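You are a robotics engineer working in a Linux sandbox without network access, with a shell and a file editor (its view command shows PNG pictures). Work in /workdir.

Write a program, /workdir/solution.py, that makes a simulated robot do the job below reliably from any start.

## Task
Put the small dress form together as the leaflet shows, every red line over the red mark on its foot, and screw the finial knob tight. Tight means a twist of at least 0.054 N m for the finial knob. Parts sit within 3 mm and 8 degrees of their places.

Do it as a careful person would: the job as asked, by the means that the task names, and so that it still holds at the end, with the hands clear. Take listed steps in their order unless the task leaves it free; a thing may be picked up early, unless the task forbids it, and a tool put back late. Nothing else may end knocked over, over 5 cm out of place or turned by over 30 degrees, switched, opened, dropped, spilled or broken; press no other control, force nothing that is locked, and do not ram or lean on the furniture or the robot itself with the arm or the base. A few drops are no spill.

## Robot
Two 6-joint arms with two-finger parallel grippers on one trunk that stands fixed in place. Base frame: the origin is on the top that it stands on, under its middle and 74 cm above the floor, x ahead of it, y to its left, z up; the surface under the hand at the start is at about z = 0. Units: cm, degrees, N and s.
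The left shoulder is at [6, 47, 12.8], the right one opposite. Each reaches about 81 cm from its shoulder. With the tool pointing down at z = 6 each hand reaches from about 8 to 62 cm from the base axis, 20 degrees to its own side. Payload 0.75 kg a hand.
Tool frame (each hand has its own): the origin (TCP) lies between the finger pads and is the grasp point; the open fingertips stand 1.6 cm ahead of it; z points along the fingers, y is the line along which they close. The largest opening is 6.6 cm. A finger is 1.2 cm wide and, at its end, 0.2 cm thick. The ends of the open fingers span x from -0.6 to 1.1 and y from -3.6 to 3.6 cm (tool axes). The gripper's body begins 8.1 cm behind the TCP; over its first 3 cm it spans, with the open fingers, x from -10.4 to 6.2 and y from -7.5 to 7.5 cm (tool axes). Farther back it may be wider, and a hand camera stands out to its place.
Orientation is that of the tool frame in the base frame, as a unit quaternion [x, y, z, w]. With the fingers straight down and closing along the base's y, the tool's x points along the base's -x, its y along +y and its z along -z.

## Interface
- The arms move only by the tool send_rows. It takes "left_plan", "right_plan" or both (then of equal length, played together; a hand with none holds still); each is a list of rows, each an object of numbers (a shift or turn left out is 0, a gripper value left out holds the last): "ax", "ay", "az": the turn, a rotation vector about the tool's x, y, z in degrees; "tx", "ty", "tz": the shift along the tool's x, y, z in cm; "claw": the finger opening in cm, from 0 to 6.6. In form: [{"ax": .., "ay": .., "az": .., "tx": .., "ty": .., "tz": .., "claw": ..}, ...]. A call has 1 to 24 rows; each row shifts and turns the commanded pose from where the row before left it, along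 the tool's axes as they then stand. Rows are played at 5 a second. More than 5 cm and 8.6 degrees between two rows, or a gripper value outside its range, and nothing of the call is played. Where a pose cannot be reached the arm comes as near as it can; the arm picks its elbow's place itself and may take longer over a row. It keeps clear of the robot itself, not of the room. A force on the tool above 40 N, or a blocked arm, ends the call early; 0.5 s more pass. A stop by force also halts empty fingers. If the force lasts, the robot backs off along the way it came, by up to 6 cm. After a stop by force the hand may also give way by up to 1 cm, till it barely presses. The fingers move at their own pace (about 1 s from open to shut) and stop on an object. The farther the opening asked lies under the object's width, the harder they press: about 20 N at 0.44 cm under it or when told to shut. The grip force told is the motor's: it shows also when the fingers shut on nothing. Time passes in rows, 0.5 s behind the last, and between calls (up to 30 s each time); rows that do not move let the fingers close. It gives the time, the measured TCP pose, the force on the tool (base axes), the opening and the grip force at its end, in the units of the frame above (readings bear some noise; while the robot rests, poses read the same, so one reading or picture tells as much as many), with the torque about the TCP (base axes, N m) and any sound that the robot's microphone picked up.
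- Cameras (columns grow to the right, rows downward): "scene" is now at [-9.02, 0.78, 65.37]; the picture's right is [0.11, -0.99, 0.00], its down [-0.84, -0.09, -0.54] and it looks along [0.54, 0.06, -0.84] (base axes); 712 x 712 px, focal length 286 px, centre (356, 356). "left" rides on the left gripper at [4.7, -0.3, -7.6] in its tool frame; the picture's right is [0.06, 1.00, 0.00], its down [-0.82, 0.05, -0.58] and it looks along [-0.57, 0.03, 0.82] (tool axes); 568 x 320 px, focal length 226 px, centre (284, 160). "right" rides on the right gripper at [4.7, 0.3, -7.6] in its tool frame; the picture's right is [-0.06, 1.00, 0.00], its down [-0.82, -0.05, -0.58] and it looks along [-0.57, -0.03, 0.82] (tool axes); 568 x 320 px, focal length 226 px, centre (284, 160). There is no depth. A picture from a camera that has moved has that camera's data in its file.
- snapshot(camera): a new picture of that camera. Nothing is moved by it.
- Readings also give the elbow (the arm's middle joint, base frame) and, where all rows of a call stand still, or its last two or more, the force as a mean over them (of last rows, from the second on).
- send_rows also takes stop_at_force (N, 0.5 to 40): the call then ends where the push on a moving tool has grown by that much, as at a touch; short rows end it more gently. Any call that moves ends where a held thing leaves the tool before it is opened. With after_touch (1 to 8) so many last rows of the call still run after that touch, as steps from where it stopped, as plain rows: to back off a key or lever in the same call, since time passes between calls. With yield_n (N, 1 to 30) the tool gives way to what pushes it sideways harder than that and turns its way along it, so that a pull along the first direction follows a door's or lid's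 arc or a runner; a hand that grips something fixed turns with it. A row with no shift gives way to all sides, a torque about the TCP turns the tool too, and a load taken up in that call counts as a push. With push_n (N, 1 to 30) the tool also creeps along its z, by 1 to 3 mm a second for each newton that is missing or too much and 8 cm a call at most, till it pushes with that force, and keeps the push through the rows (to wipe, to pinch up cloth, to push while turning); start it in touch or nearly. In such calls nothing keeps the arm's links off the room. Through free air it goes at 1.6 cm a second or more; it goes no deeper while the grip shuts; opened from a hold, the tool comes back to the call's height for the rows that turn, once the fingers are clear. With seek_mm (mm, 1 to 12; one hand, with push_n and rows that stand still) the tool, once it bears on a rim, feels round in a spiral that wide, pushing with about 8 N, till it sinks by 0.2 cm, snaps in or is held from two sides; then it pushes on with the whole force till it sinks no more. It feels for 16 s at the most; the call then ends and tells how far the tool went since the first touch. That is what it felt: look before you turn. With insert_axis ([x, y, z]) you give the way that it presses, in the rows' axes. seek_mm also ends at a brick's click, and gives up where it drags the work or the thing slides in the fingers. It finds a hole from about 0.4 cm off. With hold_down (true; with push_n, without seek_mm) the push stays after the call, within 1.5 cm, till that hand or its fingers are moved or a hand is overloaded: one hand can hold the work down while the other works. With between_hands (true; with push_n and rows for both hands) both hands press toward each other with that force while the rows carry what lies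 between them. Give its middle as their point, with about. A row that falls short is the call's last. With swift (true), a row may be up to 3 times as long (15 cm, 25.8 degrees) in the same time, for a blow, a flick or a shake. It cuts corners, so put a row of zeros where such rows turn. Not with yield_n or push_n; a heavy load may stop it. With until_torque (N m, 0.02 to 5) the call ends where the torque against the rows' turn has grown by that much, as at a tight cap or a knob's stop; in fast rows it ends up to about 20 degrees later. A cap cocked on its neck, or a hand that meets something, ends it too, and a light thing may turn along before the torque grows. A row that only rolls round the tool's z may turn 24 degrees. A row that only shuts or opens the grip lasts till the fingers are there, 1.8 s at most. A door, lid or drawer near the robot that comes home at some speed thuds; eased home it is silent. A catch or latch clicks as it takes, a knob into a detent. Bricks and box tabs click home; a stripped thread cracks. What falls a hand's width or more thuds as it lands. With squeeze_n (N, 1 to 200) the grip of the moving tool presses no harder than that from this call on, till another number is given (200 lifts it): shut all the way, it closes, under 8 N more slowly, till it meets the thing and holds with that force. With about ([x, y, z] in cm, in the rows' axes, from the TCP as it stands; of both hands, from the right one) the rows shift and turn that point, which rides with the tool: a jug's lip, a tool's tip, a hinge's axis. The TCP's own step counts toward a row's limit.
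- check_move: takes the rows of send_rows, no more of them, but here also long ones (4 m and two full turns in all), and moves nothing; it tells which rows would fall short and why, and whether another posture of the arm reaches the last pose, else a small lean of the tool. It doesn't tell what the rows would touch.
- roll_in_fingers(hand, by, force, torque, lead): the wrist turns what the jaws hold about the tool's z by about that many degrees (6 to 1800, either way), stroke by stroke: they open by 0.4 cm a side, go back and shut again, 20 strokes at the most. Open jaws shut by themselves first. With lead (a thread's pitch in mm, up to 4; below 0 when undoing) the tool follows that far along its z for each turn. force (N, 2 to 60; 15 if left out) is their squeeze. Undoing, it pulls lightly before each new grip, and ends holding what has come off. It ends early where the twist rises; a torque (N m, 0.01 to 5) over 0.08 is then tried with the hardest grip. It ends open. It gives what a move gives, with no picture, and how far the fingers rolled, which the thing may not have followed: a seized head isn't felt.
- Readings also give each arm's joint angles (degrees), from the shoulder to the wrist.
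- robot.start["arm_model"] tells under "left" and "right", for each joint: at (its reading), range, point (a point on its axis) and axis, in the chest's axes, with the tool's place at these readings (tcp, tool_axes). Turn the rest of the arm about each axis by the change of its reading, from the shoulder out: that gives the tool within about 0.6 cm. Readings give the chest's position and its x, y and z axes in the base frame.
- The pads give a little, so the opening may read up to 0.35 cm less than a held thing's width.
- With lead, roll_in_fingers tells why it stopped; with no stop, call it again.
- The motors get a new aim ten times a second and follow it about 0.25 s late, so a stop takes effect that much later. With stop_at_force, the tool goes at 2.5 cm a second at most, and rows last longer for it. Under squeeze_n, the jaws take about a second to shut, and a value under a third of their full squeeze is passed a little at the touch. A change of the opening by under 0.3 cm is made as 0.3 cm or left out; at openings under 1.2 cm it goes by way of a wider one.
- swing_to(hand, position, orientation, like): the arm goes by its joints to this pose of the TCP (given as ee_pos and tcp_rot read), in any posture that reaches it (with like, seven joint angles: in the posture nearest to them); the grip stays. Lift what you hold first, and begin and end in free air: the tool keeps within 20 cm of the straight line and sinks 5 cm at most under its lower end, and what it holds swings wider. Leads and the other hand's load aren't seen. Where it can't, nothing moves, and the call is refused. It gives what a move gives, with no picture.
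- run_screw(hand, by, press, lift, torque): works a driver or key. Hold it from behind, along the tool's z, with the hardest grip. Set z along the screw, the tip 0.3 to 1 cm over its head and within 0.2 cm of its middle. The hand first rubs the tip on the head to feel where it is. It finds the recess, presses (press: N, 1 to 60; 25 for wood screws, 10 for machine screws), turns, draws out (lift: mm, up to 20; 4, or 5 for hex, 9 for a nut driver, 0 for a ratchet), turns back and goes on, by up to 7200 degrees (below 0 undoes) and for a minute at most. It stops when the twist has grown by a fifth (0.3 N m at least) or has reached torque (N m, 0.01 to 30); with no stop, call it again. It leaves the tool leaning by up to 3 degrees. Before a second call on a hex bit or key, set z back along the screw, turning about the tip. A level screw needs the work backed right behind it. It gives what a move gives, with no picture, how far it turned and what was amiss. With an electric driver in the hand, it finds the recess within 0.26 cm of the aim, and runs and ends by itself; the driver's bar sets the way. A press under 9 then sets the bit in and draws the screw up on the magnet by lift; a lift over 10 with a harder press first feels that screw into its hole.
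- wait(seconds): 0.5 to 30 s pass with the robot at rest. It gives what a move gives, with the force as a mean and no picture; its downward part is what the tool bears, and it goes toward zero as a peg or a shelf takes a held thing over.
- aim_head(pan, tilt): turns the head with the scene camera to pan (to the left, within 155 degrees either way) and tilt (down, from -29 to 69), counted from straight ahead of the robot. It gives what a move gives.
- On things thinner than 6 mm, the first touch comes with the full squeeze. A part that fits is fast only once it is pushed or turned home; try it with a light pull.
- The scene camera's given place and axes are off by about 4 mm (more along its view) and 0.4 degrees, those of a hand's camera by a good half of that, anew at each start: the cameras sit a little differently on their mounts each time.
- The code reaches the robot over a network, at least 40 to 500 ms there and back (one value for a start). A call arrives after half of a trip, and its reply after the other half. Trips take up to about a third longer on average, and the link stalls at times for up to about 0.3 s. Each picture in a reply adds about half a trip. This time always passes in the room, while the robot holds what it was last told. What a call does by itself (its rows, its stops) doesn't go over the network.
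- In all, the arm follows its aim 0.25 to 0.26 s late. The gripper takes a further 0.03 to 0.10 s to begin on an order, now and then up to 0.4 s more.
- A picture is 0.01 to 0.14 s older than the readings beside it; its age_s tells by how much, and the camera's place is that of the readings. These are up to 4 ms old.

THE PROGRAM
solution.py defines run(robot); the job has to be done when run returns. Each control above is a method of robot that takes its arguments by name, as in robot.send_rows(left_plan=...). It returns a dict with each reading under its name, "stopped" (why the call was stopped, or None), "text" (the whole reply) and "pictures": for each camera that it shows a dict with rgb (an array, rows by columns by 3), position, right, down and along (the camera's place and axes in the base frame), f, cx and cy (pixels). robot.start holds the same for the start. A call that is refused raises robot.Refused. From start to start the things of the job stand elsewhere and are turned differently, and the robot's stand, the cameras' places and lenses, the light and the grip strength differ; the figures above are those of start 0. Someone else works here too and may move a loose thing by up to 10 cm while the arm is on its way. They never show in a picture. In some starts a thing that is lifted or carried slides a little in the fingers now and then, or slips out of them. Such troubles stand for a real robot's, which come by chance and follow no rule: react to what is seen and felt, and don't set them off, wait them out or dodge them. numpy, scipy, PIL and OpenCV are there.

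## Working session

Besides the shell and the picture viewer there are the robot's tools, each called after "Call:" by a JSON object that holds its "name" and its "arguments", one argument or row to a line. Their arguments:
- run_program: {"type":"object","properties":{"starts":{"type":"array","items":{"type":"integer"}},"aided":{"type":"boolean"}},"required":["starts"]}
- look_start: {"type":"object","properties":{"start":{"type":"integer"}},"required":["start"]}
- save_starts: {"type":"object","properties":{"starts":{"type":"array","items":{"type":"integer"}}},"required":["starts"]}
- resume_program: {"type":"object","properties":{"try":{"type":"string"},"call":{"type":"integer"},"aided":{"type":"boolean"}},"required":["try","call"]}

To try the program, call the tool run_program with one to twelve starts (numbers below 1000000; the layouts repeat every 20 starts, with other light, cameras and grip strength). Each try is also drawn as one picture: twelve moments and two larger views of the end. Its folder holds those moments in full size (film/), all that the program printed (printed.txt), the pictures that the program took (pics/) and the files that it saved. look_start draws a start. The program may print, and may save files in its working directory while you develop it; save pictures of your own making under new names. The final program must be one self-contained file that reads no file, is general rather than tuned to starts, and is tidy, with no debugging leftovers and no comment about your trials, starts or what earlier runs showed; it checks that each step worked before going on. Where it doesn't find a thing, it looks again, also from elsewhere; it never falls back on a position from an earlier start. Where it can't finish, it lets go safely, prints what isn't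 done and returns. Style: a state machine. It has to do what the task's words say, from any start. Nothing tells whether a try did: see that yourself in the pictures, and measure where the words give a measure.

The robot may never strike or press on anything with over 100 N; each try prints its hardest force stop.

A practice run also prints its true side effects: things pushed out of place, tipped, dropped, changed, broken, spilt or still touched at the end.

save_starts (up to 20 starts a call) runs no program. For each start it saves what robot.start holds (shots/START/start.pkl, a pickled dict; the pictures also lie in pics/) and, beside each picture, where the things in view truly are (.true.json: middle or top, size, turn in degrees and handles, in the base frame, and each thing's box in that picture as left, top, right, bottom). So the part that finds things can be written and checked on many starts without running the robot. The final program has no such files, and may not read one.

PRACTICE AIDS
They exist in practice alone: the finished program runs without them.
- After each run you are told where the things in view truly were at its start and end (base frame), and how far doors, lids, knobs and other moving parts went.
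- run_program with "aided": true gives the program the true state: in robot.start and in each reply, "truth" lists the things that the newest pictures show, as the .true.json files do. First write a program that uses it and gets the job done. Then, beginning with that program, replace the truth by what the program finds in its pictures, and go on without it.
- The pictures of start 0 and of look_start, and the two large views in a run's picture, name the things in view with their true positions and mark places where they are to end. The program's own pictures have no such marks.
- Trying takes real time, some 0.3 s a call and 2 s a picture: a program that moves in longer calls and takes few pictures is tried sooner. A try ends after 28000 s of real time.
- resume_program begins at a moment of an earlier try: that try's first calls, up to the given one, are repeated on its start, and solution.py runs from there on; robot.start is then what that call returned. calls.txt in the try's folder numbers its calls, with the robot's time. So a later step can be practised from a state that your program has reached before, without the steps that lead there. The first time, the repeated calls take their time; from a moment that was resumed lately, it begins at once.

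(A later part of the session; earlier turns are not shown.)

```bash
cd /workdir; cat src/k_plans.py
```

```text
# ----------------------------------------------------------------------------
# Planning: which hand takes a part how, and where to
# ----------------------------------------------------------------------------

FINGER_ROOM = 1.5  # how much wider than the part the fingers come to it
BACK_OFF = 3.5  # the straight last stretch to a grip
HOVER = 1.5  # between peg and socket where the carrying ends
EXTRA_MOVE = 2.5  # the cost of putting a part down and taking it up again
SITE_ROOM = 12.5  # what the gripper needs beside the tall form


@dataclass
class Move:
    name: str
    arm: Arm
    grip: np.ndarray  # the tool's pose in the part's frame
    pinch: Pinch
    target: np.ndarray
    fits: bool  # whether it goes on the form, or else on the board


class Grips:
    """All the ways to take a part that lies as it does now."""

    def __init__(self, part, place):
        self.part, self.pinches, poses = part, [], []
        for pinch in part.pinches:
            first = bearing(place[2, :2]) if pinch.sides == ROUND and tilt_of(place) > 5 else 0
            for side in range(pinch.sides):
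                for tilt in range(-pinch.most_tilt, pinch.most_tilt + 1, 15):
                    slant = np.sin(np.radians(tilt))
                    poses.append(shift(z=pinch.height) @ turn(0, pinch.way) @ turn(2, first + 360 * side / pinch.sides)
                                 @ shift(0.3 * slant * abs(slant)) @ pointing(0, tilt)
                                 @ shift(-pinch.across, 0, pinch.depth - 0.45 * abs(slant) - FINGERTIP[2]))
                    self.pinches.append(pinch)
        self.poses = np.array(poses)

    def costs(self, rig, arm, places, lift, tilt_cost=1 / 30):
        """For each place and grip, how awkward it is; infinite where it can't be done."""
        tools = np.array(places)[:, None] @ self.poses
        costs = np.full(tools.shape[:2], np.inf)
        parked = PARKED[rig.other(arm).side]
        for pinch in self.part.pinches:
            chosen = (tools[..., 2, 2] < -0.45) & ((abs(tools[..., 2, 1]) < 0.3) | (pinch.way != FROM_ABOVE))
            chosen &= np.array([other is pinch for other in self.pinches])
            tool = tools[chosen]
            joints = arm.joints_to(np.array([tool, tool @ shift(z=-BACK_OFF), shift(z=lift) @ tool]))
            margin = np.where(abs(joints - joints[0]).max((0, 2)) < 30, joint_margin(joints).min(0), 0)
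            gap = np.full(len(tool), -np.inf)
            opening = min(pinch.width + FINGER_ROOM, FULL_OPENING)
            gap[margin > 2] = rig.clearance(arm, joints[:2, margin > 2], opening, [self.part.name], parked).min(0)
            cost = (pinch.cost + tilt_cost * np.degrees(np.arccos(np.minimum(-tool[:, 2, 2], 1)))
                    + 3 * abs(tool[:, 2, 1]) + 4 / np.maximum(margin, 1) + 0.4 / np.maximum(gap + 0.3, 0.01))
            costs[chosen] = np.where(gap > 0.05, cost, np.where(gap > -0.3, cost + 3 * EXTRA_MOVE, np.inf))
        return costs


def board_spots(rig, rim):
    """Points on the board that keep rim from its edges."""
    xs, ys = (np.linspace(rim - half, half - rim, int(half)) for half in BOARD_SIZE[:2] / 2)
    return carry(rig.belief.place("board"), [(x, y, BOARD_SIZE[2]) for x in xs for y in ys])


def outline_of(rig, name):
    return carry(rig.belief.place(name), KIT[name].shape.skin)[:, :2]


def gaps_to(rig, name, spots):
    """How far upright lines through spots are from a part."""
    return cdist(spots[:, :2], outline_of(rig, name)).min(1)


def track_gaps(rig, points, spots):
    """For each spot and point, the gap that the foot leaves when it slides to that spot."""
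    start = rig.belief.place("foot")[:2, 3]
    ways, points = spots[:, None, :2] - start, points[:, :2] - start
    shares = np.clip((ways * points).sum(-1) / ((ways ** 2).sum(-1) + 1e-6), 0, 1)
    return norm(points - shares[..., None] * ways) - KIT["foot"].radius


def crowds(rig, name, spots):
    """Whether a loose part would be in the way of a form at spots, or the form in the way to it."""
    middle = carry(rig.belief.place(name), KIT[name].middle)
    late = ORDER.index(name) > ORDER.index("hip")
    return ((track_gaps(rig, outline_of(rig, name), spots).min(1) < 0.9)
            | (late & (norm((spots - middle)[:, :2]) < SITE_ROOM)))


def track(rig, site):
    """Poses of the foot on its way to site."""
    foot = rig.belief.place("foot")
    return [nudged(foot, share * offset(site, foot)) for share in np.linspace(0, 1, 7)]


def choose_site(rig):
    """A pose for the foot, where one hand can work the knob from above and the other can watch."""
    foot = rig.belief.place("foot")
    grips = Grips(KIT["foot"], foot)
    spots = board_spots(rig, KIT["foot"].radius + 0.7)
    crowding = sum(EXTRA_MOVE * crowds(rig, name, spots) + 4 / (gaps_to(rig, name, spots) + 1) for name in ORDER[1:])
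    best = np.inf, None, None
    for arm in rig.arms.values():
        watcher = SHOULDERS[rig.other(arm).side]
        tops = np.array([shift(*spot) @ shift(z=31.5) @ pointing(bearing(spot - SHOULDERS[arm.side]), 0)
                         for spot in spots])
        margin = joint_margin(arm.joints_to(tops))
        costs = np.where(margin > 3, crowding + norm((spots - watcher)[:, :2]) / 5 + 20 / np.maximum(margin, 1), np.inf)
        spot = spots[costs.argmin()]
        swivel = wrap(bearing(watcher - spot) + 90 - yaw_of(foot), 180)
        site = shift(*spot) @ turn(2, yaw_of(foot) + swivel)
        cost = costs.min() + min(grips.costs(rig, arm, [foot], 0).min(), 4 * EXTRA_MOVE)
        if cost < best[0]:
            best = cost, arm, site
    if best[1] is None:
        raise Trouble("there is no place to build on")
    return best[1:]


def plan_slide(rig, arm, site):
    """The grip on the foot's peg by which it is drawn to site; it is too heavy to be carried."""
    grips = Grips(KIT["foot"], rig.belief.place("foot"))
    costs = grips.costs(rig, arm, track(rig, site), 0).max(0)
    if not np.isfinite(costs.min()):
        raise Trouble("the foot cannot be drawn to its place")
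    return Move("foot", arm, grips.poses[costs.argmin()], grips.pinches[costs.argmin()], site, False)


def free_spots(rig, name, site):
    """A few spots on the board, well apart, where a part can wait."""
    part = KIT[name]
    spots = board_spots(rig, part.radius + 0.7)
    gaps = np.min([gaps_to(rig, other, spots) for other in rig.found - {name}]
                  + [track_gaps(rig, spots, site[None, :3, 3])[0]], axis=0) - part.radius
    gaps = np.minimum(gaps, norm((spots - site[:3, 3])[:, :2]) - SITE_ROOM + 1)
    reach = np.max([norm((spots - shoulder)[:, :2]) for shoulder in SHOULDERS.values()], axis=0)
    costs = np.where(gaps > 1.5, 6 / np.maximum(gaps, 1) + np.maximum(reach - 52, 0) / 6, np.inf)
    chosen = []
    while len(chosen) < 8 and np.isfinite(costs.min()):
        chosen.append((spots[costs.argmin()], 1 / gaps[costs.argmin()]))
        costs[norm(spots - chosen[-1][0]) < 6] = np.inf
    return chosen


def seat_of(rig, name):
    """The pose that a part is to have on its carrier."""
    part = KIT[name]
    carrier = rig.belief.place(part.carrier) @ shift(z=part.seat)
    astray = wrap(yaw_of(carrier) - yaw_of(rig.belief.place("foot")))
    return levelled(carrier) @ turn(2, -np.clip(astray, -1, 1))


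def last_costs(rig, arm, grips):
    """The poses in which the part may end, and the costs of bringing it there with each grip."""
    part = grips.part
    seats = [seat_of(rig, part.name) @ turn(2, 360 * k / part.symmetry) for k in range(part.symmetry)]
    if part.pinches[0].sides == ROUND:
        seats = [seats[0] @ turn(2, angle) for angle in range(0, 360, 45)]
    costs = grips.costs(rig, arm, seats, part.sink + HOVER, 1 / 12)
    tools = np.array(seats)[:, None] @ grips.poses
    sight = unit((seats[0][:3, 3] - SHOULDERS[rig.other(arm).side]) * (1, 1, 0))
    costs += 1.5 * (1 - abs(tools[..., :3, 1] @ sight))
    costs[:, [pinch is not part.pinches[0] for pinch in grips.pinches]] = np.inf
    if part.pinches[0].sides == ROUND:
        costs[tools[..., 2, 2] > -0.999] = np.inf
    return seats, costs


def stops_at(spots, rests):
    return [shift(*spot) @ turn(2, angle) @ rest for spot, _ in spots for angle in range(0, 360, 45) for rest in rests]


def plan_move(rig, name, builder, site, clear_only=False):
    """The first of the few moves that bring a part to its place, or only out of the way."""
    part, place = KIT[name], rig.belief.place(name)
    grips = Grips(part, place)
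    arms = [builder, rig.other(builder)]
    ends, end_costs = last_costs(rig, builder, grips) if not clear_only else (None, None)
    here = [grips.costs(rig, arm, [place], 3)[0] for arm in arms]
    direct = np.inf if clear_only else here[0] + end_costs
    spots = free_spots(rig, name, site) if np.min(direct) > 2 * EXTRA_MOVE else []
    for rests in ([np.eye(4)], [np.eye(4), *leaning_rests(part), *lying_rests(part, place)]) if spots else ():
        stops = stops_at(spots, rests)
        tilts, numbers = np.array(list(map(tilt_of, stops))), np.arange(len(stops))
        tolls = EXTRA_MOVE + np.repeat([toll for _, toll in spots], len(stops) // len(spots)) + (tilts > 1)
        putting = [grips.costs(rig, arm, stops, 3) for arm in arms]
        taking = [cost[numbers - numbers % len(rests) * (tilts < 45)] for cost in putting]
        if clear_only:
            onward = np.where(tilts < 45, np.minimum(taking[0].min(1), 2 * EXTRA_MOVE), np.inf)
        else:
            onward = (taking[0] + end_costs.min(0)).min(1)
        for _ in range(2):
            leaving = [(cost + (tolls + onward)[:, None]).min(0) for cost in putting]
            onward = np.min([onward] + [(cost + rest).min(1) for cost, rest in zip(taking, leaving)], axis=0)
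        totals = np.array([first + cost + (tolls + onward)[:, None] for first, cost in zip(here, putting)])
        if totals.min() < np.min(direct):
            hand, stop, grip = np.unravel_index(totals.argmin(), totals.shape)
            return Move(name, arms[hand], grips.poses[grip], grips.pinches[grip], stops[stop], False)
        if np.isfinite(np.min(direct)):
            break
    if np.isfinite(np.min(direct)):
        end, grip = np.unravel_index(direct.argmin(), direct.shape)
        return Move(name, builder, grips.poses[grip], grips.pinches[grip], ends[end], True)
    from_below = np.where([pinch.way == FROM_BELOW for pinch in grips.pinches], here, np.inf)
    if np.isfinite(from_below.min()):
        hand, grip = np.unravel_index(from_below.argmin(), from_below.shape)
        return Move(name, arms[hand], grips.poses[grip], grips.pinches[grip], place, False)
    raise Trouble(f"no hand can bring the {name} to its place")


def plan_hand_over(rig, move, site):
    """The joint angles at which a part held from below is held out, and the other hand's grip on its top."""
    giver, taker = move.arm, rig.other(move.arm)
    part, held = KIT[move.name], rig.belief.values[move.name]
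    spots = free_spots(rig, move.name, site)
    if not spots:
        raise Trouble(f"there is no room to turn the {move.name} over")
    grips = Grips(part, np.eye(4))
    standing = grips.costs(rig, taker, stops_at(spots, [np.eye(4)]), 3).min(0)
    tools = np.array([shift(*spot) @ shift(z=z) @ pointing(azimuth, tilt) @ turn(2, roll)
                      for spot, _ in spots for z in (15, 21, 28) for azimuth in range(0, 360, 30)
                      for tilt in (45, 60, 75, 90) for roll in (0, 180)])
    joints = giver.joints_to(tools)
    free = joint_margin(joints) > 4
    free[free] = rig.clearance(giver, joints[free], other_joints=PARKED[taker.side]) > TRAVEL_MARGIN
    tools, joints = tools[free], joints[free]
    costs = grips.costs(rig, taker, tools @ held, 0) + standing
    costs += (tools[:, 2, 3] / 8 + 4 / joint_margin(joints) + abs(joints[:, 3]) / 100)[:, None]
    for k in np.argsort(costs, None)[:np.isfinite(costs).sum()]:
        meeting, grip = np.unravel_index(k, costs.shape)
        tool, pinch = tools[meeting] @ held @ grips.poses[grip], grips.pinches[grip]
        taking = taker.joints_to(np.array([tool, tool @ shift(z=-BACK_OFF)]))
        if rig.clearance(taker, taking, pinch.width + FINGER_ROOM, [move.name], joints[meeting]).min() > 0.3:
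            return joints[meeting], Move(move.name, taker, grips.poses[grip], pinch, None, False)
    raise Trouble(f"the hands cannot meet to turn the {move.name} over")


def plan_set_down(rig, move, site):
    """A place on the board for the part in the hand, upright if that can be done."""
    part, place = KIT[move.name], rig.belief.place(move.name)
    grips = Grips(part, place)
    grips.poses, grips.pinches = inverse(rig.belief.values[move.name])[None], [move.pinch]
    spots = free_spots(rig, move.name, site)
    upturned = [part.shape.resting(tilt) for tilt in part.shape.rests if abs(tilt - 180) < 45]
    for rests in ([np.eye(4)], leaning_rests(part), lying_rests(part, place), upturned):
        stops = stops_at(spots, rests)
        costs = grips.costs(rig, move.arm, stops, 3)[:, 0] if stops else [np.inf]
        if np.isfinite(np.min(costs)):
            return Move(move.name, move.arm, grips.poses[0], move.pinch, stops[np.argmin(costs)], False)
    raise Trouble(f"there is no room to put the {move.name} down")


def leaning_rests(part):
    """Tilted poses from which a broad part rocks on to its underside when it is let go."""
    tilt = min(part.shape.tipping - 10, 40)
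    return [part.shape.resting(sign * tilt) for sign in (1, -1) if part.pinches[-1].way == FROM_BEHIND]


def lying_rests(part, place):
    """Poses of a part on its side. A round one has the same side up as now, and may keep its slant."""
    if part.pinches[-1].sides != ROUND:
        return [part.shape.resting(tilt) for tilt in part.shape.rests if abs(abs(tilt - 180) - 90) < 30]
    tilts = {min(part.shape.rests, key=lambda tilt: abs(tilt - near)) for near in (90, max(tilt_of(place), 90))}
    rots = [turn(1, -tilt) @ turn(2, -bearing(place[2, :2])) for tilt in tilts]
    skins = [carry(rot, part.shape.skin) for rot in rots]
    return [shift(-skin[:, 0].mean(), 0, -skin[:, 2].min()) @ rot for rot, skin in zip(rots, skins)]
```

```bash
cd /workdir; cat src/f_parts.py; cat src/a_geometry.py
```

```text
# ----------------------------------------------------------------------------
# The kit, the work board and the gripper
# ----------------------------------------------------------------------------

PEG_HALF, PEG_HEIGHT, CHAMFER, SOCKET_HALF = 0.6, 1.2, 0.15, 0.64
BOARD_SIZE, GRID = np.array([80.0, 32.0, 0.9]), 5
FINGERTIP = np.array([0.37, 0.0, 1.6])  # midway between the fingers' end edges
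LEAFLET_CORNERS = np.array([(-21, 0), (21, 0), (21, 30.5), (-21, 30.5)])
LEAFLET_LEAN = 30
FULL_OPENING = 6.6
ROUND = 24
FROM_ABOVE, FROM_FRONT, FROM_BELOW, FROM_BEHIND = 0, 90, 180, 270  # turns about a part's x axis

# Cuts through the torso: height, half width, depth in front, depth behind, swell of the bust.
TORSO = np.array([
    (0.0, 4.15, 2.54, 2.75, 0.00), (0.7, 4.27, 2.65, 2.88, 0.00), (1.4, 4.29, 2.65, 2.90, 0.00),
    (2.1, 4.27, 2.63, 2.88, 0.00), (3.0, 4.17, 2.58, 2.81, 0.00), (4.0, 3.96, 2.46, 2.65, 0.00),
    (4.8, 3.79, 2.42, 2.55, 0.00), (5.6, 3.46, 2.29, 2.33, 0.00), (6.5, 3.16, 2.16, 2.11, 0.00),
    (7.4, 2.96, 2.06, 1.95, 0.00), (8.2, 3.09, 2.18, 2.04, 0.02), (9.0, 3.24, 2.34, 2.11, 0.16),
    (9.7, 3.38, 2.53, 2.19, 0.39), (10.3, 3.47, 2.66, 2.26, 0.60), (10.9, 3.56, 2.65, 2.34, 0.64),
    (11.6, 3.67, 2.49, 2.36, 0.42), (12.1, 3.89, 2.43, 2.35, 0.21), (12.6, 4.09, 2.31, 2.27, 0.04),
    (13.1, 4.26, 2.11, 2.15, 0.00), (13.5, 4.26, 1.96, 2.05, 0.00), (13.9, 3.78, 1.77, 1.88, 0.00),
    (14.3, 3.08, 1.59, 1.68, 0.00), (14.7, 2.24, 1.44, 1.49, 0.00), (15.0, 1.28, 1.34, 1.32, 0.00)])
TORSO_CUT = PchipInterpolator(TORSO[:, 0], TORSO[:, 1:].T, axis=1)


def section_shape(low, high):
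    def surface(angle, z):
        width, front, back, swell = TORSO_CUT(low + z)
        x, y = np.cos(angle), np.sin(angle)
        front = front + swell * np.exp(-((abs(x) - 0.42) / 0.35) ** 2)
        return np.stack(np.broadcast_arrays(width * x, np.where(y < 0, front, back) * y, z), -1)

    height = high - low
    shape = Shape(height + PEG_HEIGHT)
    shape.add_solid(surface(ANGLES, np.linspace(0, height, 25)[:, None]))
    shape.add_peg(PEG_HALF, height, shape.height, CHAMFER)
    shape.add_socket(SOCKET_HALF, 0, -1)
    z = np.linspace(0.2, height - 0.2, 16)
    for degrees in (-90, -120, -60, 0, 60, 120, 180):
        angle = np.radians(degrees)
        points = surface(angle, z)
        normals = unit(np.cross(surface(angle + 0.01, z) - points, surface(angle, z + 0.01) - points))
        shape.add_line(points + 0.02 * normals, normals, RED_LINE if degrees == -90 else DARK_LINE)
    return shape


def foot_shape():
    shape = Shape(2.8)
    dome = [(5.53, 0.99), (3.6, 1.35), (2.6, 1.51), (0.9, 1.6)]
    shape.add_lathe([(5.56, 0), (5.6, 0.7), dome[0]], dome)
    shape.add_peg(PEG_HALF, 1.6, 2.8, CHAMFER)
    for x in (-0.15, 0, 0.15):
        shape.add_line(between((x, -2.2, 1.63), (x, -5.2, 1.21), 12), UP, CREASE if x else RED_LINE)
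    return shape


def column_shape():
    shape = Shape(7.8)
    shape.add_lathe([(1.59, 0), (1.61, 1.0), (1.08, 1.85), (0.95, 2.46), (0.95, 4.37), (1.29, 5.0), (1.3, 5.6)])
    shape.add_peg(PEG_HALF, 5.6, 7.8, CHAMFER)
    shape.add_socket(SOCKET_HALF, 0, -1)
    return shape


def cage_shape():
    shape = Shape(4.2)
    shape.add_solid([ring(1, z) * (4.05, 2.58, 1) for z in np.linspace(3.21, 4.19, 5)])
    shape.add_socket(SOCKET_HALF, 4.19, 1)
    shape.add_socket(SOCKET_HALF, 3.21, -1)
    shape.add_line(ring(1, 0.08) * (4.41, 2.9, 1), 0 * UP, DARK_LINE)
    for angle in np.radians(np.arange(0, 360, 36)):
        way = np.array([np.cos(angle), np.sin(angle), 1])
        shape.add_line(between(way * (4.38, 2.88, 0.3), way * (3.81, 2.34, 3.2), 6), 0 * UP, DARK_LINE)
    return shape


def neck_shape():
    shape = Shape(3.2)
    shape.add_lathe([(1.34, 0), (1.22, 2.0)], [(1.3, 2.0), (1.3, 2.2)])
    shape.add_lathe([(0.28, 2.2), (0.28, 3.1), (0.18, 3.2)])
    shape.add_socket(SOCKET_HALF, 0, -1)
    return shape


def knob_shape():
    shape = Shape(2.57)
    shape.add_lathe([(1.19, 0), (1.3, 0.14), (1.32, 1.1), (1.24, 1.38)], [(1.24, 1.38), (0.58, 1.71)],
                    [(0.58, 1.71), (0.66, 1.99), (0.62, 2.13), (0.24, 2.48), (0.02, 2.57)])
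    return shape


def beyond_board(points):
    """How far points (board frame) lie outside the board's outline."""
    return (abs(points[..., :2]) - BOARD_SIZE[:2] / 2).max(-1)


def board_shape():
    shape = Shape(BOARD_SIZE[2])
    top = shape.height
    for x in range(-39, 37, GRID):
        shape.add_line(between((x, -15, top), (x, 15, top), 45), UP, LIGHT_LINE)
    for y in range(-15, 16, GRID):
        shape.add_line(between((-39, y, top), (39, y, top), 117), UP, LIGHT_LINE)
    return shape


def leaflet_shape():
    """The frames of its panels, and its edges. It leans back from its bottom edge."""
    shape = Shape(LAYER)

    def add(a, b, kind):
        points = between((a[0], 0, a[1]), (b[0], 0, b[1]), int(norm(np.subtract(a, b))))
        shape.add_line(carry(turn(0, -LEAFLET_LEAN), points), 0 * UP, kind)

    for z in (0.85, 9.6, 18.45, 27.4):
        add((-20, z), (20, z), DARK_LINE)
    for x, low, high in ((-20, 1, 27), (-10, 1, 27), (0, 10, 27), (5, 1, 9), (10, 10, 27), (20, 1, 27)):
        add((x, low), (x, high), DARK_LINE)
    for a, b in zip(LEAFLET_CORNERS, np.roll(LEAFLET_CORNERS, 1, 0)):
        add(a, b, CREASE)
    return shape


def finger_corners(opening, sign):
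    """Along one finger's outline: outer root, outer tip, both inner tips, inner root."""
    corners = np.array([(1.62, 1.77, -2.1), (0.86, 0.16, 1.6), (0.86, 0.0, 1.6),
                        (-0.12, 0.0, 1.6), (-1.78, 0.47, -3.1)])
    return (corners + (0, opening / 2, 0)) * (1, sign, 1)


def fingers_shape(opening):
    shape = Shape(LAYER)
    for sign in (1, -1):
        corners = finger_corners(opening, sign)
        for k, count in ((0, 16), (2, 6), (3, 16)):
            shape.add_line(between(corners[k], corners[k + 1], count)[::-sign], 0 * UP, OUTLINE)
    return shape


def hand_balls(opening):
    """Balls (x, y, z, radius) that enclose the gripper, in the tool frame."""
    finger = [(0.37, 0.1, 1.15, 0.48), (0.35, 0.45, 0.2, 0.9), (0.25, 0.9, -1.5, 1.5),
              (0.1, 1.3, -3.5, 2.3), (0.1, 1.6, -6.0, 3.1)]
    balls = [(x, sign * (opening / 2 + y), z, r) for x, y, z, r in finger for sign in (1, -1)]
    balls += [(0, y, -10.0, 3.3) for y in (-5.2, -2.6, 0, 2.6, 5.2)]
    balls += [(4.9, 0, -8.0, 2.0), (-8.0, 0, -11.0, 3.8), (-4.0, 0, -12.5, 2.8),
              (0, 0, -14.5, 3.6), (0, 0, -18.5, 4.0)]
    return np.array(balls)


@dataclass
class Pinch:
    """A place on a part's axis where the fingers can take it."""
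    height: float
    width: float
    depth: float  # how far the fingertips go past it when they come straight at it
    sides: int  # at how many turns of the hand
    most_tilt: int  # from straight
    way: int = FROM_ABOVE
    across: float = FINGERTIP[0]  # where it lies along the tool's x
    cost: float = 0.0


@dataclass
class Part:
    name: str
    shape: Shape
    colour: tuple
    pinches: list
    carrier: str  # the part whose peg or stud it goes on
    seat: float  # the height of its underside on that part
    symmetry: int = 1  # how many turns about its axis fit alike
    sink: float = PEG_HEIGHT  # how far it goes down over the peg
    mouth: float = 0.0  # the height of its socket's mouth

    @cached_property
    def radius(self):
        return float(norm(self.shape.skin[:, :2]).max())

    @cached_property
    def middle(self):
        return UP * self.shape.height / 2

    @cached_property
    def postures(self):
        """The poses in which it may lie over the origin, as far as they look different."""
        rounded = self.symmetry >= 4 or self.name == "foot"
        rests = [tilt for tilt in self.shape.rests if tilt <= 180 or not rounded]
        return [turn(2, yaw) @ self.shape.resting(tilt) for tilt in rests
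                for yaw in range(0, 1 if rounded and tilt % 180 == 0 else 360, 15)]

    def spins(self, place):
        """The turns about its axis that only its peg, socket or red mark tell apart."""
        if self.name == "foot":
            return range(0, 360, 15)
        if self.name == "column" or self.name == "neck" and tilt_of(place) > 45:
            return range(0, 90, 18)
        return range(0, 360 // self.symmetry, 180)


def make_kit():
    def peg(base):
        return Pinch(base + PEG_HEIGHT / 2, 2 * PEG_HALF, 0.35, 4, 60)

    def end_to_end(length, depth):
        return [Pinch(length / 2, length, depth, 2, 45, way) for way in (FROM_FRONT, FROM_BEHIND)]

    def section(name, low, high, carrier, seat):
        height = high - low
        body = Pinch(0.7, TORSO_CUT([low, low + 1.5])[1:3].sum(0).max(), 0.8, 2, 45, FROM_BELOW)
        ends = end_to_end(height + PEG_HEIGHT, 0.15) if name == "shoulder" else end_to_end(height, -0.85)
        return Part(name, section_shape(low, high), (132, 125, 103), [peg(height), body, *ends], carrier, seat)

    black, wood, grey, brown = (58, 58, 56), (122, 100, 69), (94, 91, 80), (76, 57, 42)
    shaft = Pinch(3.4, 1.9, 0.8, ROUND, 135, cost=2)
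    cage = [Pinch(3.7, 5.16, 0.45, 2, 45), Pinch(0.1, 5.9, 1.0, 2, 30, FROM_BELOW), *end_to_end(4.2, -1.4)]
    parts = [Part("foot", foot_shape(), black, [peg(1.6)], "board", BOARD_SIZE[2]),
             Part("column", column_shape(), wood, [Pinch(6.6, 2 * PEG_HALF, 0.55, 4, 60), shaft], "foot", 1.6, 4),
             Part("hem cage", cage_shape(), black, cage, "column", 2.4, 2, 2.2, 3.2),
             section("hip", 0.0, 4.0, "column", 6.6),
             section("waist", 4.0, 7.4, "hip", 4.0),
             section("bust", 7.4, 11.6, "waist", 3.4),
             section("shoulder", 11.6, 15.0, "bust", 4.2),
             Part("neck", neck_shape(), grey, [Pinch(1.3, 2.55, 0.8, ROUND, 180)], "shoulder", 3.4, 4),
             Part("knob", knob_shape(), brown, [Pinch(1.0, 2.64, 0.7, ROUND, 180, across=0)],
                  "neck", 2.26, ROUND, 0.94)]
    return {part.name: part for part in parts}


KIT = make_kit()
ORDER = list(KIT)
SECTIONS = ("hip", "waist", "bust", "shoulder")
BOARD, LEAFLET = board_shape(), leaflet_shape()
import itertools
from dataclasses import dataclass
from enum import Enum
from functools import cached_property

import cv2
import numpy as np
from scipy.interpolate import PchipInterpolator
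from scipy.sparse.csgraph import dijkstra
from scipy.spatial.distance import cdist
from scipy.spatial.transform import Rotation

# ----------------------------------------------------------------------------
# Rigid poses (4 x 4 matrices, cm and degrees)
# ----------------------------------------------------------------------------

UP = np.array([0.0, 0.0, 1.0])


def pose(rot=None, pos=(0.0, 0.0, 0.0)):
    out = np.eye(4)
    if rot is not None:
        out[:3, :3] = rot
    out[:3, 3] = pos
    return out


def shift(x=0.0, y=0.0, z=0.0):
    return pose(pos=(x, y, z))


def turn(axis, degrees):
    """The pose that turns about the x, y or z axis (0, 1 or 2)."""
    c, s = np.cos(np.radians(degrees)), np.sin(np.radians(degrees))
    i, j = (axis + 1) % 3, (axis + 2) % 3
    out = np.eye(4)
    out[i, i], out[i, j], out[j, i], out[j, j] = c, -s, s, c
    return out


def inverse(T):
    return pose(T[:3, :3].T, -T[:3, :3].T @ T[:3, 3])


def carry(T, points):
    return np.asarray(points) @ T[:3, :3].T + T[:3, 3]


def nudged(T, step):
    """T shifted by step[:3] and turned about its origin by step[3:] (outer axes)."""
    rot = cv2.Rodrigues(np.radians(np.asarray(step[3:], float)))[0]
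    return pose(rot @ T[:3, :3], T[:3, 3] + step[:3])


def offset(T, ref):
    """The step that nudges ref into T."""
    rot = Rotation.from_matrix(T[:3, :3] @ ref[:3, :3].T)
    return np.r_[T[:3, 3] - ref[:3, 3], rot.as_rotvec(degrees=True)]


def norm(v):
    return np.linalg.norm(v, axis=-1)


def unit(v):
    return v / np.maximum(norm(v), 1e-9)[..., None]


def wrap(degrees, period=360.0):
    return (degrees + period / 2) % period - period / 2


def bearing(v):
    return float(np.degrees(np.arctan2(v[1], v[0])))


def tilt_of(T):
    return float(np.degrees(np.arccos(np.clip(T[2, 2], -1, 1))))


def yaw_of(T):
    return bearing((T[0, 0] + T[1, 1], T[1, 0] - T[0, 1]))


def levelled(T):
    return shift(*T[:3, 3]) @ turn(2, yaw_of(T))


def spread(cm, degrees):
    """A pose covariance from standard deviations (one number or three of each)."""
    return np.diag(np.r_[np.broadcast_to(cm, 3), np.broadcast_to(degrees, 3)] ** 2.0)


def lever(arm):
    """Maps a pose step to the step of a point at arm from the origin."""
    out = np.eye(6)
    out[:3, 3:] = np.radians(np.cross(np.eye(3), arm).T)
    return out
```

```bash
cd /workdir; cat src/g_arm.py; cat src/c_view.py
```

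```text
# ----------------------------------------------------------------------------
# Driving one arm
# ----------------------------------------------------------------------------

# Degrees by which a joint trails its command: friction, and sag for each cm of lever.
FRICTION = np.array([0.15, 0.05, 0.3, 0.08, 0.17, 0.1])
FRICTION_BY_LEVER = np.array([0, 0.017, 0, 0, 0, 0])
SAG_BY_LEVER = np.array([0, 0.031, 0.009, 0.14, 0.02, 0])
LEAST_STEP = np.array([0.03, 0.03, 0.04, 0.08, 0.07, 0.15])
ROWS_PER_CALL = 24


class Trouble(Exception):
    """A step did not go as it should."""


def tool_reading(reply, side):
    return pose(Rotation.from_quat(reply[side + "_tcp_rot"]).as_matrix(), reply[side + "_ee_pos"])


def row_between(before, after):
    step = inverse(before) @ after
    values = np.r_[step[:3, 3], Rotation.from_matrix(step[:3, :3]).as_rotvec(degrees=True)]
    return dict(zip(("tx", "ty", "tz", "ax", "ay", "az"), map(float, values)))


class Arm:
    """Moves an arm through joint angles as they are read, leading each joint by its lag.

    The lag is a sag plus friction against the last motion; both are refined from the readings.
    """

    def __init__(self, rig, side):
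        self.rig, self.side = rig, side
        self.opening = FULL_OPENING
        self.held = None
        self.command = None
        self.lag = np.zeros((6, 2))
        self.lag_doubt = np.tile(np.diag([0.2, 0.04]) ** 2, (6, 1, 1))

    @property
    def joints(self):
        return self.rig.belief.joints[self.side]

    @property
    def tool(self):
        return self.rig.belief.place(self.side)

    def joints_to(self, tool):
        """The readings at which the tool truly is at these poses."""
        belief = self.rig.belief
        return joints_for(self.side, inverse(belief.stand(self.side)) @ tool) - belief.errors(self.side)

    def frames(self, joints):
        belief = self.rig.belief
        stand = belief.stand(self.side)
        return [stand @ frame for frame in link_frames(self.side, joints + belief.errors(self.side))]

    def balls(self, joints, opening=None):
        """Middles and radii of balls round the arm and its load, or round the empty arm so far open."""
        frames = self.frames(joints)
        hand = hand_balls(opening or self.opening)
        if self.held and not opening:
            load = carry(self.rig.belief.values[self.held], KIT[self.held].shape.skin)
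            hand = np.r_[hand, np.c_[load, np.full(len(load), 0.05)]]
        tool, elbow, wrist = frames[-1], frames[1][..., None, :3, 3], frames[2][..., None, :3, 3]
        middles = hand[:, :3] @ np.swapaxes(tool[..., :3, :3], -1, -2) + tool[..., None, :3, 3]
        t = np.linspace(0, 1, 7)[:, None]
        limbs = [elbow + t * (wrist - elbow), elbow + t[1:4] * (SHOULDERS[self.side] - elbow)]
        return np.concatenate([*limbs, middles], -2), np.r_[[4.2] * 10, hand[:, 3]]

    def lowest(self, joints):
        middles, radii = self.balls(joints)
        return (middles[..., 2] - radii).min(-1)

    def take_command(self):
        """Has the robot take a known command, from which later rows are counted."""
        command = self.joints + self.lead(self.joints, 0)
        tool = tool_at(self.side, command)
        self.rig.call("swing_to", hand=self.side, position=tool[:3, 3].tolist(),
                      orientation=Rotation.from_matrix(tool[:3, :3]).as_quat().tolist())
        self.command = command

    def send(self, rows, **options):
        reply = self.rig.call("send_rows", **{self.side + "_plan": rows}, **options)
        if reply["stopped"]:
            self.command = None
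            raise Trouble(f"the {self.side} arm was {reply['stopped']}")
        return reply

    def lead(self, joints, way):
        levers = leverage(self.side, joints)
        friction = FRICTION + FRICTION_BY_LEVER * abs(levers)
        return self.lag[:, 0] - SAG_BY_LEVER * levers + way * (friction + self.lag[:, 1])

    def drive(self, path, learn=True, ease=1):
        """Plays ease rows for each of these joint angles. Nothing is learnt from moves in touch."""
        if self.command is None:
            self.take_command()
        before, way = self.joints, np.zeros(6)
        last, commands = before, []
        for joints in path:
            moves = abs(joints - last) > LEAST_STEP
            way, last = np.where(moves, np.sign(joints - last), way), np.where(moves, joints, last)
            commands.append(joints + self.lead(joints, way))
        poses = [tool_at(self.side, self.command)]
        for command in commands:
            step = offset(tool_at(self.side, command), poses[-1])
            parts = int(max(norm(step[:3]) / 4.8, norm(step[3:]) / 8.4)) + ease
            poses += [nudged(poses[-1], step * k / parts) for k in range(1, parts + 1)]
        rows = list(map(row_between, poses, poses[1:]))
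        for k in range(0, len(rows), ROWS_PER_CALL):
            self.send(rows[k:k + ROWS_PER_CALL])
        self.command = commands[-1]
        if learn:
            self.learn_lag(path[-1] - self.joints, way, abs(path[-1] - before).sum())

    def learn_lag(self, shortfall, way, travel):
        self.lag[:, 0] *= np.exp(-travel / 150)
        self.lag_doubt[:, 0, 0] += (0.04 + 0.002 * min(travel, 60)) ** 2
        for k in np.flatnonzero(way):
            row = np.array([1, way[k]])
            shared = self.lag_doubt[k] @ row
            gain = shared / (row @ shared + 0.08 ** 2)
            self.lag[k] += gain * np.clip(shortfall[k], -0.6, 0.6)
            self.lag_doubt[k] -= np.outer(gain, shared)

    def paced(self, path, speed):
        """Rows along a dense path that gather speed (cm a row) and ease off again."""
        tips = tool_at(self.side, path)[:, :3, 3]
        turned = abs(np.diff(path, axis=0))
        along = np.r_[0, np.cumsum(np.maximum(norm(np.diff(tips, axis=0)), 0.5 * norm(turned)))]
        ends = [0.0]
        while 2 * ends[-1] < along[-1] or len(ends) == 1:
            ends.append(ends[-1] + min(speed, 0.25 * 2 ** (len(ends) - 1)))
        ends = np.array(ends)
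        stations = np.r_[ends[1:], 2 * ends[-1] - ends[-2::-1]] * along[-1] / (2 * ends[-1])
        return np.transpose([np.interp(stations, along, column) for column in path.T])

    def straight(self, tool, speed=1.5, learn=True):
        start = self.tool
        step = offset(tool, start)
        path = self.joints_to(np.array([nudged(start, step * t) for t in np.linspace(0, 1, 12)]))
        if joint_margin(path[-1]) < -6 or abs(np.diff(path, axis=0)).max() > 20:
            raise Trouble(f"the {self.side} arm cannot go straight there")
        self.drive(self.paced(path, speed), learn)

    def miss(self, tool, point=FINGERTIP):
        """How far a point of the tool is from where it would be at this pose, and the angles."""
        now = self.tool
        return np.r_[carry(now, point) - carry(tool, point), offset(now, tool)[3:]]

    def settle(self, tool, within, point=FINGERTIP, tries=6):
        """Corrects until the point is within so much sideways, in height and in angle."""
        for attempt in range(tries):
            miss = self.miss(tool, point)
            if (np.array([norm(miss[:2]), abs(miss[2]), norm(miss[3:])]) < within).all():
                return
            if attempt > 1 and norm(miss[:3]) > 0.6:
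                raise Trouble(f"the {self.side} hand is held back")
            self.drive([self.joints_to(tool)], ease=3)

    def travel(self, goal, speed=3.5):
        """Goes round whatever is in the way to these joint angles."""
        stops = self.rig.route(self, goal)
        path = np.concatenate([np.linspace(a, b, 30) for a, b in zip(stops, stops[1:])])
        self.drive(self.paced(path, speed))

    def roll(self, angle, pace):
        """Turns the last joint alone to angle, by pace degrees a row. Gives the twist at the end."""
        if self.command is None:
            self.take_command()
        by = angle - self.command[5]
        count = min(int(abs(by) / pace) + 1, ROWS_PER_CALL - 2)
        reply = self.send([{"az": float(by / count)}] * count + [{}, {}])
        self.command[5] = angle
        return -float(self.tool[:3, 2] @ reply[self.side + "_wrist_torque"])

    def claw(self, opening, squeeze=200):
        self.send([{"claw": float(min(opening, FULL_OPENING))}, {}], squeeze_n=squeeze)
# ----------------------------------------------------------------------------
# Matching a shape to a picture
# ----------------------------------------------------------------------------

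STEP = 0.5  # pixels between the samples across an edge
PIXEL_NOISE = 0.6
BOARD_COLOUR = np.array([62.0, 80.0, 96.0])
BLUE = 0.17  # the least blueness of the board


def sample(image, spots):
    flat = np.ascontiguousarray(spots.reshape(len(spots), -1, 2), np.float32)
    values = cv2.remap(image, flat, None, cv2.INTER_LINEAR, borderMode=cv2.BORDER_REPLICATE)
    return values.reshape(spots.shape[:-1] + image.shape[2:])


def blueness(tone):
    return tone[..., 2] - tone[..., 0]


def redness(tone):
    """How much redder a tone is than cloth, wood or steel of the same warmth."""
    return tone[..., 0] - tone[..., 1] + 0.38 * blueness(tone)


def ramp(values, low, high):
    return np.clip((values - low) / (high - low), 0, 1)


@dataclass
class Marks:
    """Edge points of a shape as a camera should see them (camera frame)."""
    points: np.ndarray
    planes: np.ndarray
    kinds: np.ndarray

    def __getitem__(self, keep):
        return Marks(self.points[keep], self.planes[keep], self.kinds[keep])

    @property
    def across(self):
        return unit(self.planes[:, :2])


@dataclass
class Fit:
    pose: np.ndarray  # of the shape, in the camera frame
    information: np.ndarray  # what the picture alone tells about that pose
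    pull: np.ndarray  # the gradient that goes with the information
    marks: Marks
    support: np.ndarray  # from 0 to 1 for each mark

    def share(self, *kinds):
        chosen = np.isin(self.marks.kinds, kinds or (OUTLINE, DARK_LINE, RED_LINE, LIGHT_LINE))
        return self.support[chosen].sum() / (chosen.sum() + 3)

    @property
    def red_mark(self):
        """Above 0 where the red mark shows as it should, below 0 where it is missed."""
        return float(np.clip((self.support[self.marks.kinds == RED_LINE] - 0.2).sum() / 10, -0.2, 0.3))


def colour_gains(rgb):
    """Gains that give the work board the same colour in every camera."""
    smooth = cv2.blur(rgb.astype(np.float32), (5, 5)) + 1
    ratio = smooth[..., 2] / smooth[..., 0]
    board = (ratio > 1.2) & (smooth[..., 2] > 50)
    if board.mean() < 0.005:
        return np.ones(3, np.float32)
    return (BOARD_COLOUR / np.median(smooth[board], axis=0)).astype(np.float32)


class View:
    def __init__(self, picture, gains):
        self.light = cv2.GaussianBlur((picture["rgb"].astype(np.float32) * gains) ** 2, (0, 0), 0.6)
        self.rgb = np.sqrt(self.light)
        self.focal = picture["f"]
        self.middle = np.array([picture["cx"], picture["cy"]]) - 0.5
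        axes = np.array([picture["right"], picture["down"], picture["along"]]).T
        self.told = pose(Rotation.from_matrix(axes).as_matrix(), picture["position"])
        self.tone = np.log(self.rgb + 25)
        self.covered = np.zeros(self.rgb.shape[:2], np.uint8)

    def project(self, points):
        return points[..., :2] / np.maximum(points[..., 2:], 0.5) * self.focal + self.middle

    def ground(self, camera, spots, height):
        """Where the rays through these pixels meet a level plane."""
        rays = np.concatenate([(spots - self.middle) / self.focal, np.ones_like(spots[..., :1])], -1) @ camera[:3, :3].T
        return camera[:3, 3] + rays * (height - camera[2, 3]) / np.minimum(rays[..., 2:], -1e-3)

    def shows(self, points):
        spots = np.rint(self.project(points)).astype(int)
        limit = np.array(self.covered.shape[::-1]) - 4
        inside = ((spots > 2) & (spots < limit)).all(-1) & (points[..., 2] > 2)
        spots = np.clip(spots, 0, limit)
        return inside & (self.covered[spots[..., 1], spots[..., 0]] == 0)

    def cover(self, spots, rim):
        """Rules out the convex region round these pixels, and a rim beyond."""
        hull = cv2.convexHull(np.rint(spots).astype(np.int32))
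        cv2.fillConvexPoly(self.covered, hull, 1)
        cv2.polylines(self.covered, [hull], True, 1, 2 * rim)

    def marks(self, shape, place, others=(), gap=2.5):
        """The visible edge points of shape at place; others are (shape, place) that may hide it."""
        points, planes, kinds = shape.edges(inverse(place)[:3, 3])
        marks = Marks(carry(place, points), planes @ place[:3, :3].T, kinds)
        marks = marks[self.shows(marks.points)]
        cells = np.floor(self.project(marks.points) / gap) @ (8, 8192) + marks.kinds
        marks = marks[np.unique(cells, return_index=True)[1]]
        for body, where in [(shape, place), *others]:
            back = inverse(where)
            marks = marks[~body.hides(carry(back, marks.points), back[:3, 3])]
        return marks

    def peaks(self, marks, reach):
        """Places and strengths of the edges and lines that lie across each mark."""
        pad = 7
        count = 2 * int(reach / STEP) + 3
        steps = (np.arange(count + 2 * pad) - (count - 1) / 2 - pad) * STEP
        across = marks.across
        spots = self.project(marks.points)[:, None] + steps[:, None] * across[:, None]
        along = (across @ [[0, 1], [-1, 0]])[:, None]
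        light = sum(sample(self.light, spots + k * along) for k in (-1, 0, 1)) / 3
        tone = np.log(np.sqrt(light) + 25)

        def at(values, k):
            return values[:, pad + k:pad + k + count]

        shape = norm(at(light, 2) - at(light, -2))
        strength = np.minimum(1.5 * norm(at(tone, 2) - at(tone, -2)), norm(at(tone, 5) - at(tone, -5)))
        on_board = blueness(at(tone, -5)) > BLUE
        strength[on_board & (marks.kinds == OUTLINE)[:, None]] *= 0.3
        for kind, values, side, gain in ((DARK_LINE, -tone.mean(2), 4, 1.5),
                                         (RED_LINE, tone[..., 0] - tone[..., 1], 7, 1.5),
                                         (LIGHT_LINE, tone[..., :2].mean(2), 5, 2.0)):
            rows = marks.kinds == kind
            values = values[rows]
            core = (at(values, -1) + at(values, 0) + at(values, 1)) / 3
            shape[rows] = core - (at(values, -side) + at(values, side)) / 2
            strength[rows] = gain * (core - np.maximum(at(values, -side), at(values, side)))
        strength[~(blueness(at(tone, 6) + at(tone, -6)) > 2 * BLUE)
                 & (marks.kinds == LIGHT_LINE)[:, None]] = 0
        left, mid, right = shape[:, :-2], shape[:, 1:-1], shape[:, 2:]
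        top = (mid > left) & (mid >= right)
        finer = 0.5 * (left - right) / np.minimum(left - 2 * mid + right, -1e-6)
        places = steps[pad + 1:-pad - 1] + STEP * np.where(top, finer, 0)
        strength = np.maximum(strength[:, 1:-1], 0) ** 2
        return places, top * strength / (strength + 0.08 ** 2)

    def slopes(self, marks, origin):
        """How far each mark moves across its edge for a pose step of the shape at origin."""
        scale = self.focal / marks.points[:, 2] / norm(marks.planes[:, :2])
        push = marks.planes * scale[:, None]
        return np.c_[push, np.radians(np.cross(marks.points - origin, push))]

    def best_guess(self, marks, place, covariance, rng):
        """The step within covariance that brings the marks nearest to edges."""
        slopes = self.slopes(marks, place[:3, 3])
        doubt = np.sqrt(((slopes @ covariance) * slopes).sum(1))
        reach = float(np.clip(2.5 * np.quantile(doubt, 0.8), 3, 40))
        places, strengths = self.peaks(marks, reach)
        root = np.linalg.cholesky(covariance + 1e-9 * np.eye(6))
        slopes = slopes @ root
        draws = rng.normal(size=(600, 6)) * rng.uniform(0.2, 1.3, (600, 1))
        draws[0] = 0
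        columns = np.arange(len(slopes))
        for blur in np.geomspace(max(reach / 6, 1), 0.8, 4):
            width = 2 * int(3 * blur / STEP) + 1
            bell = np.exp(-0.5 * ((np.arange(width) - width // 2) * STEP / blur) ** 2)
            score = np.zeros_like(strengths)
            padded = np.pad(strengths, ((0, 0), (width // 2, width // 2)))
            for k in range(width):
                np.maximum(score, bell[k] * padded[:, k:k + score.shape[1]], out=score)
            score[:, [0, -1]] = 0
            cells = np.rint(draws @ slopes.T / STEP).astype(int) + score.shape[1] // 2
            total = score[columns, np.clip(cells, 0, score.shape[1] - 1)].sum(1)
            best = draws[np.argsort((draws ** 2).sum(1) - total)[:20]]
            local = np.linalg.inv(np.eye(6) + slopes.T @ slopes / len(slopes) / (0.6 * blur) ** 2)
            draws = np.repeat(best, 20, 0) + rng.normal(size=(400, 6)) @ np.linalg.cholesky(local).T
            draws[::20] = best
        return root @ best[0]

    def fit(self, shape, expected, covariance, others=()):
        """Fits shape near the expected pose. Gives None where too little of it is in view."""
        marks = self.marks(shape, expected, others, gap=4)
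        if len(marks.kinds) < 12:
            return None
        place = nudged(expected, self.best_guess(marks, expected, covariance, np.random.default_rng(0)))
        prior = np.linalg.inv(covariance + 1e-9 * np.eye(6))
        for widths in ((2.5, 2.0, 1.5, 1.2), (1.2, 1.0, 0.8, 0.8)):
            marks = self.marks(shape, place, others)
            if len(marks.kinds) < 12:
                return None
            places, strengths = self.peaks(marks, 2.5 * widths[0])
            slopes = self.slopes(marks, place[:3, 3])
            rows, step, start = np.arange(len(slopes)), np.zeros(6), offset(place, expected)
            for width in widths:
                misses = places - (slopes @ step)[:, None]
                weights = strengths * np.exp(-0.5 * (misses / width) ** 2)
                chosen = weights.argmax(1)
                support = weights[rows, chosen]
                weighted = slopes.T * support / PIXEL_NOISE ** 2
                information, pull = weighted @ slopes, weighted @ places[rows, chosen]
                step = np.linalg.solve(information + prior, pull - prior @ start)
            place = nudged(place, step)
        return Fit(place, information, pull - information @ step, marks, support)
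```

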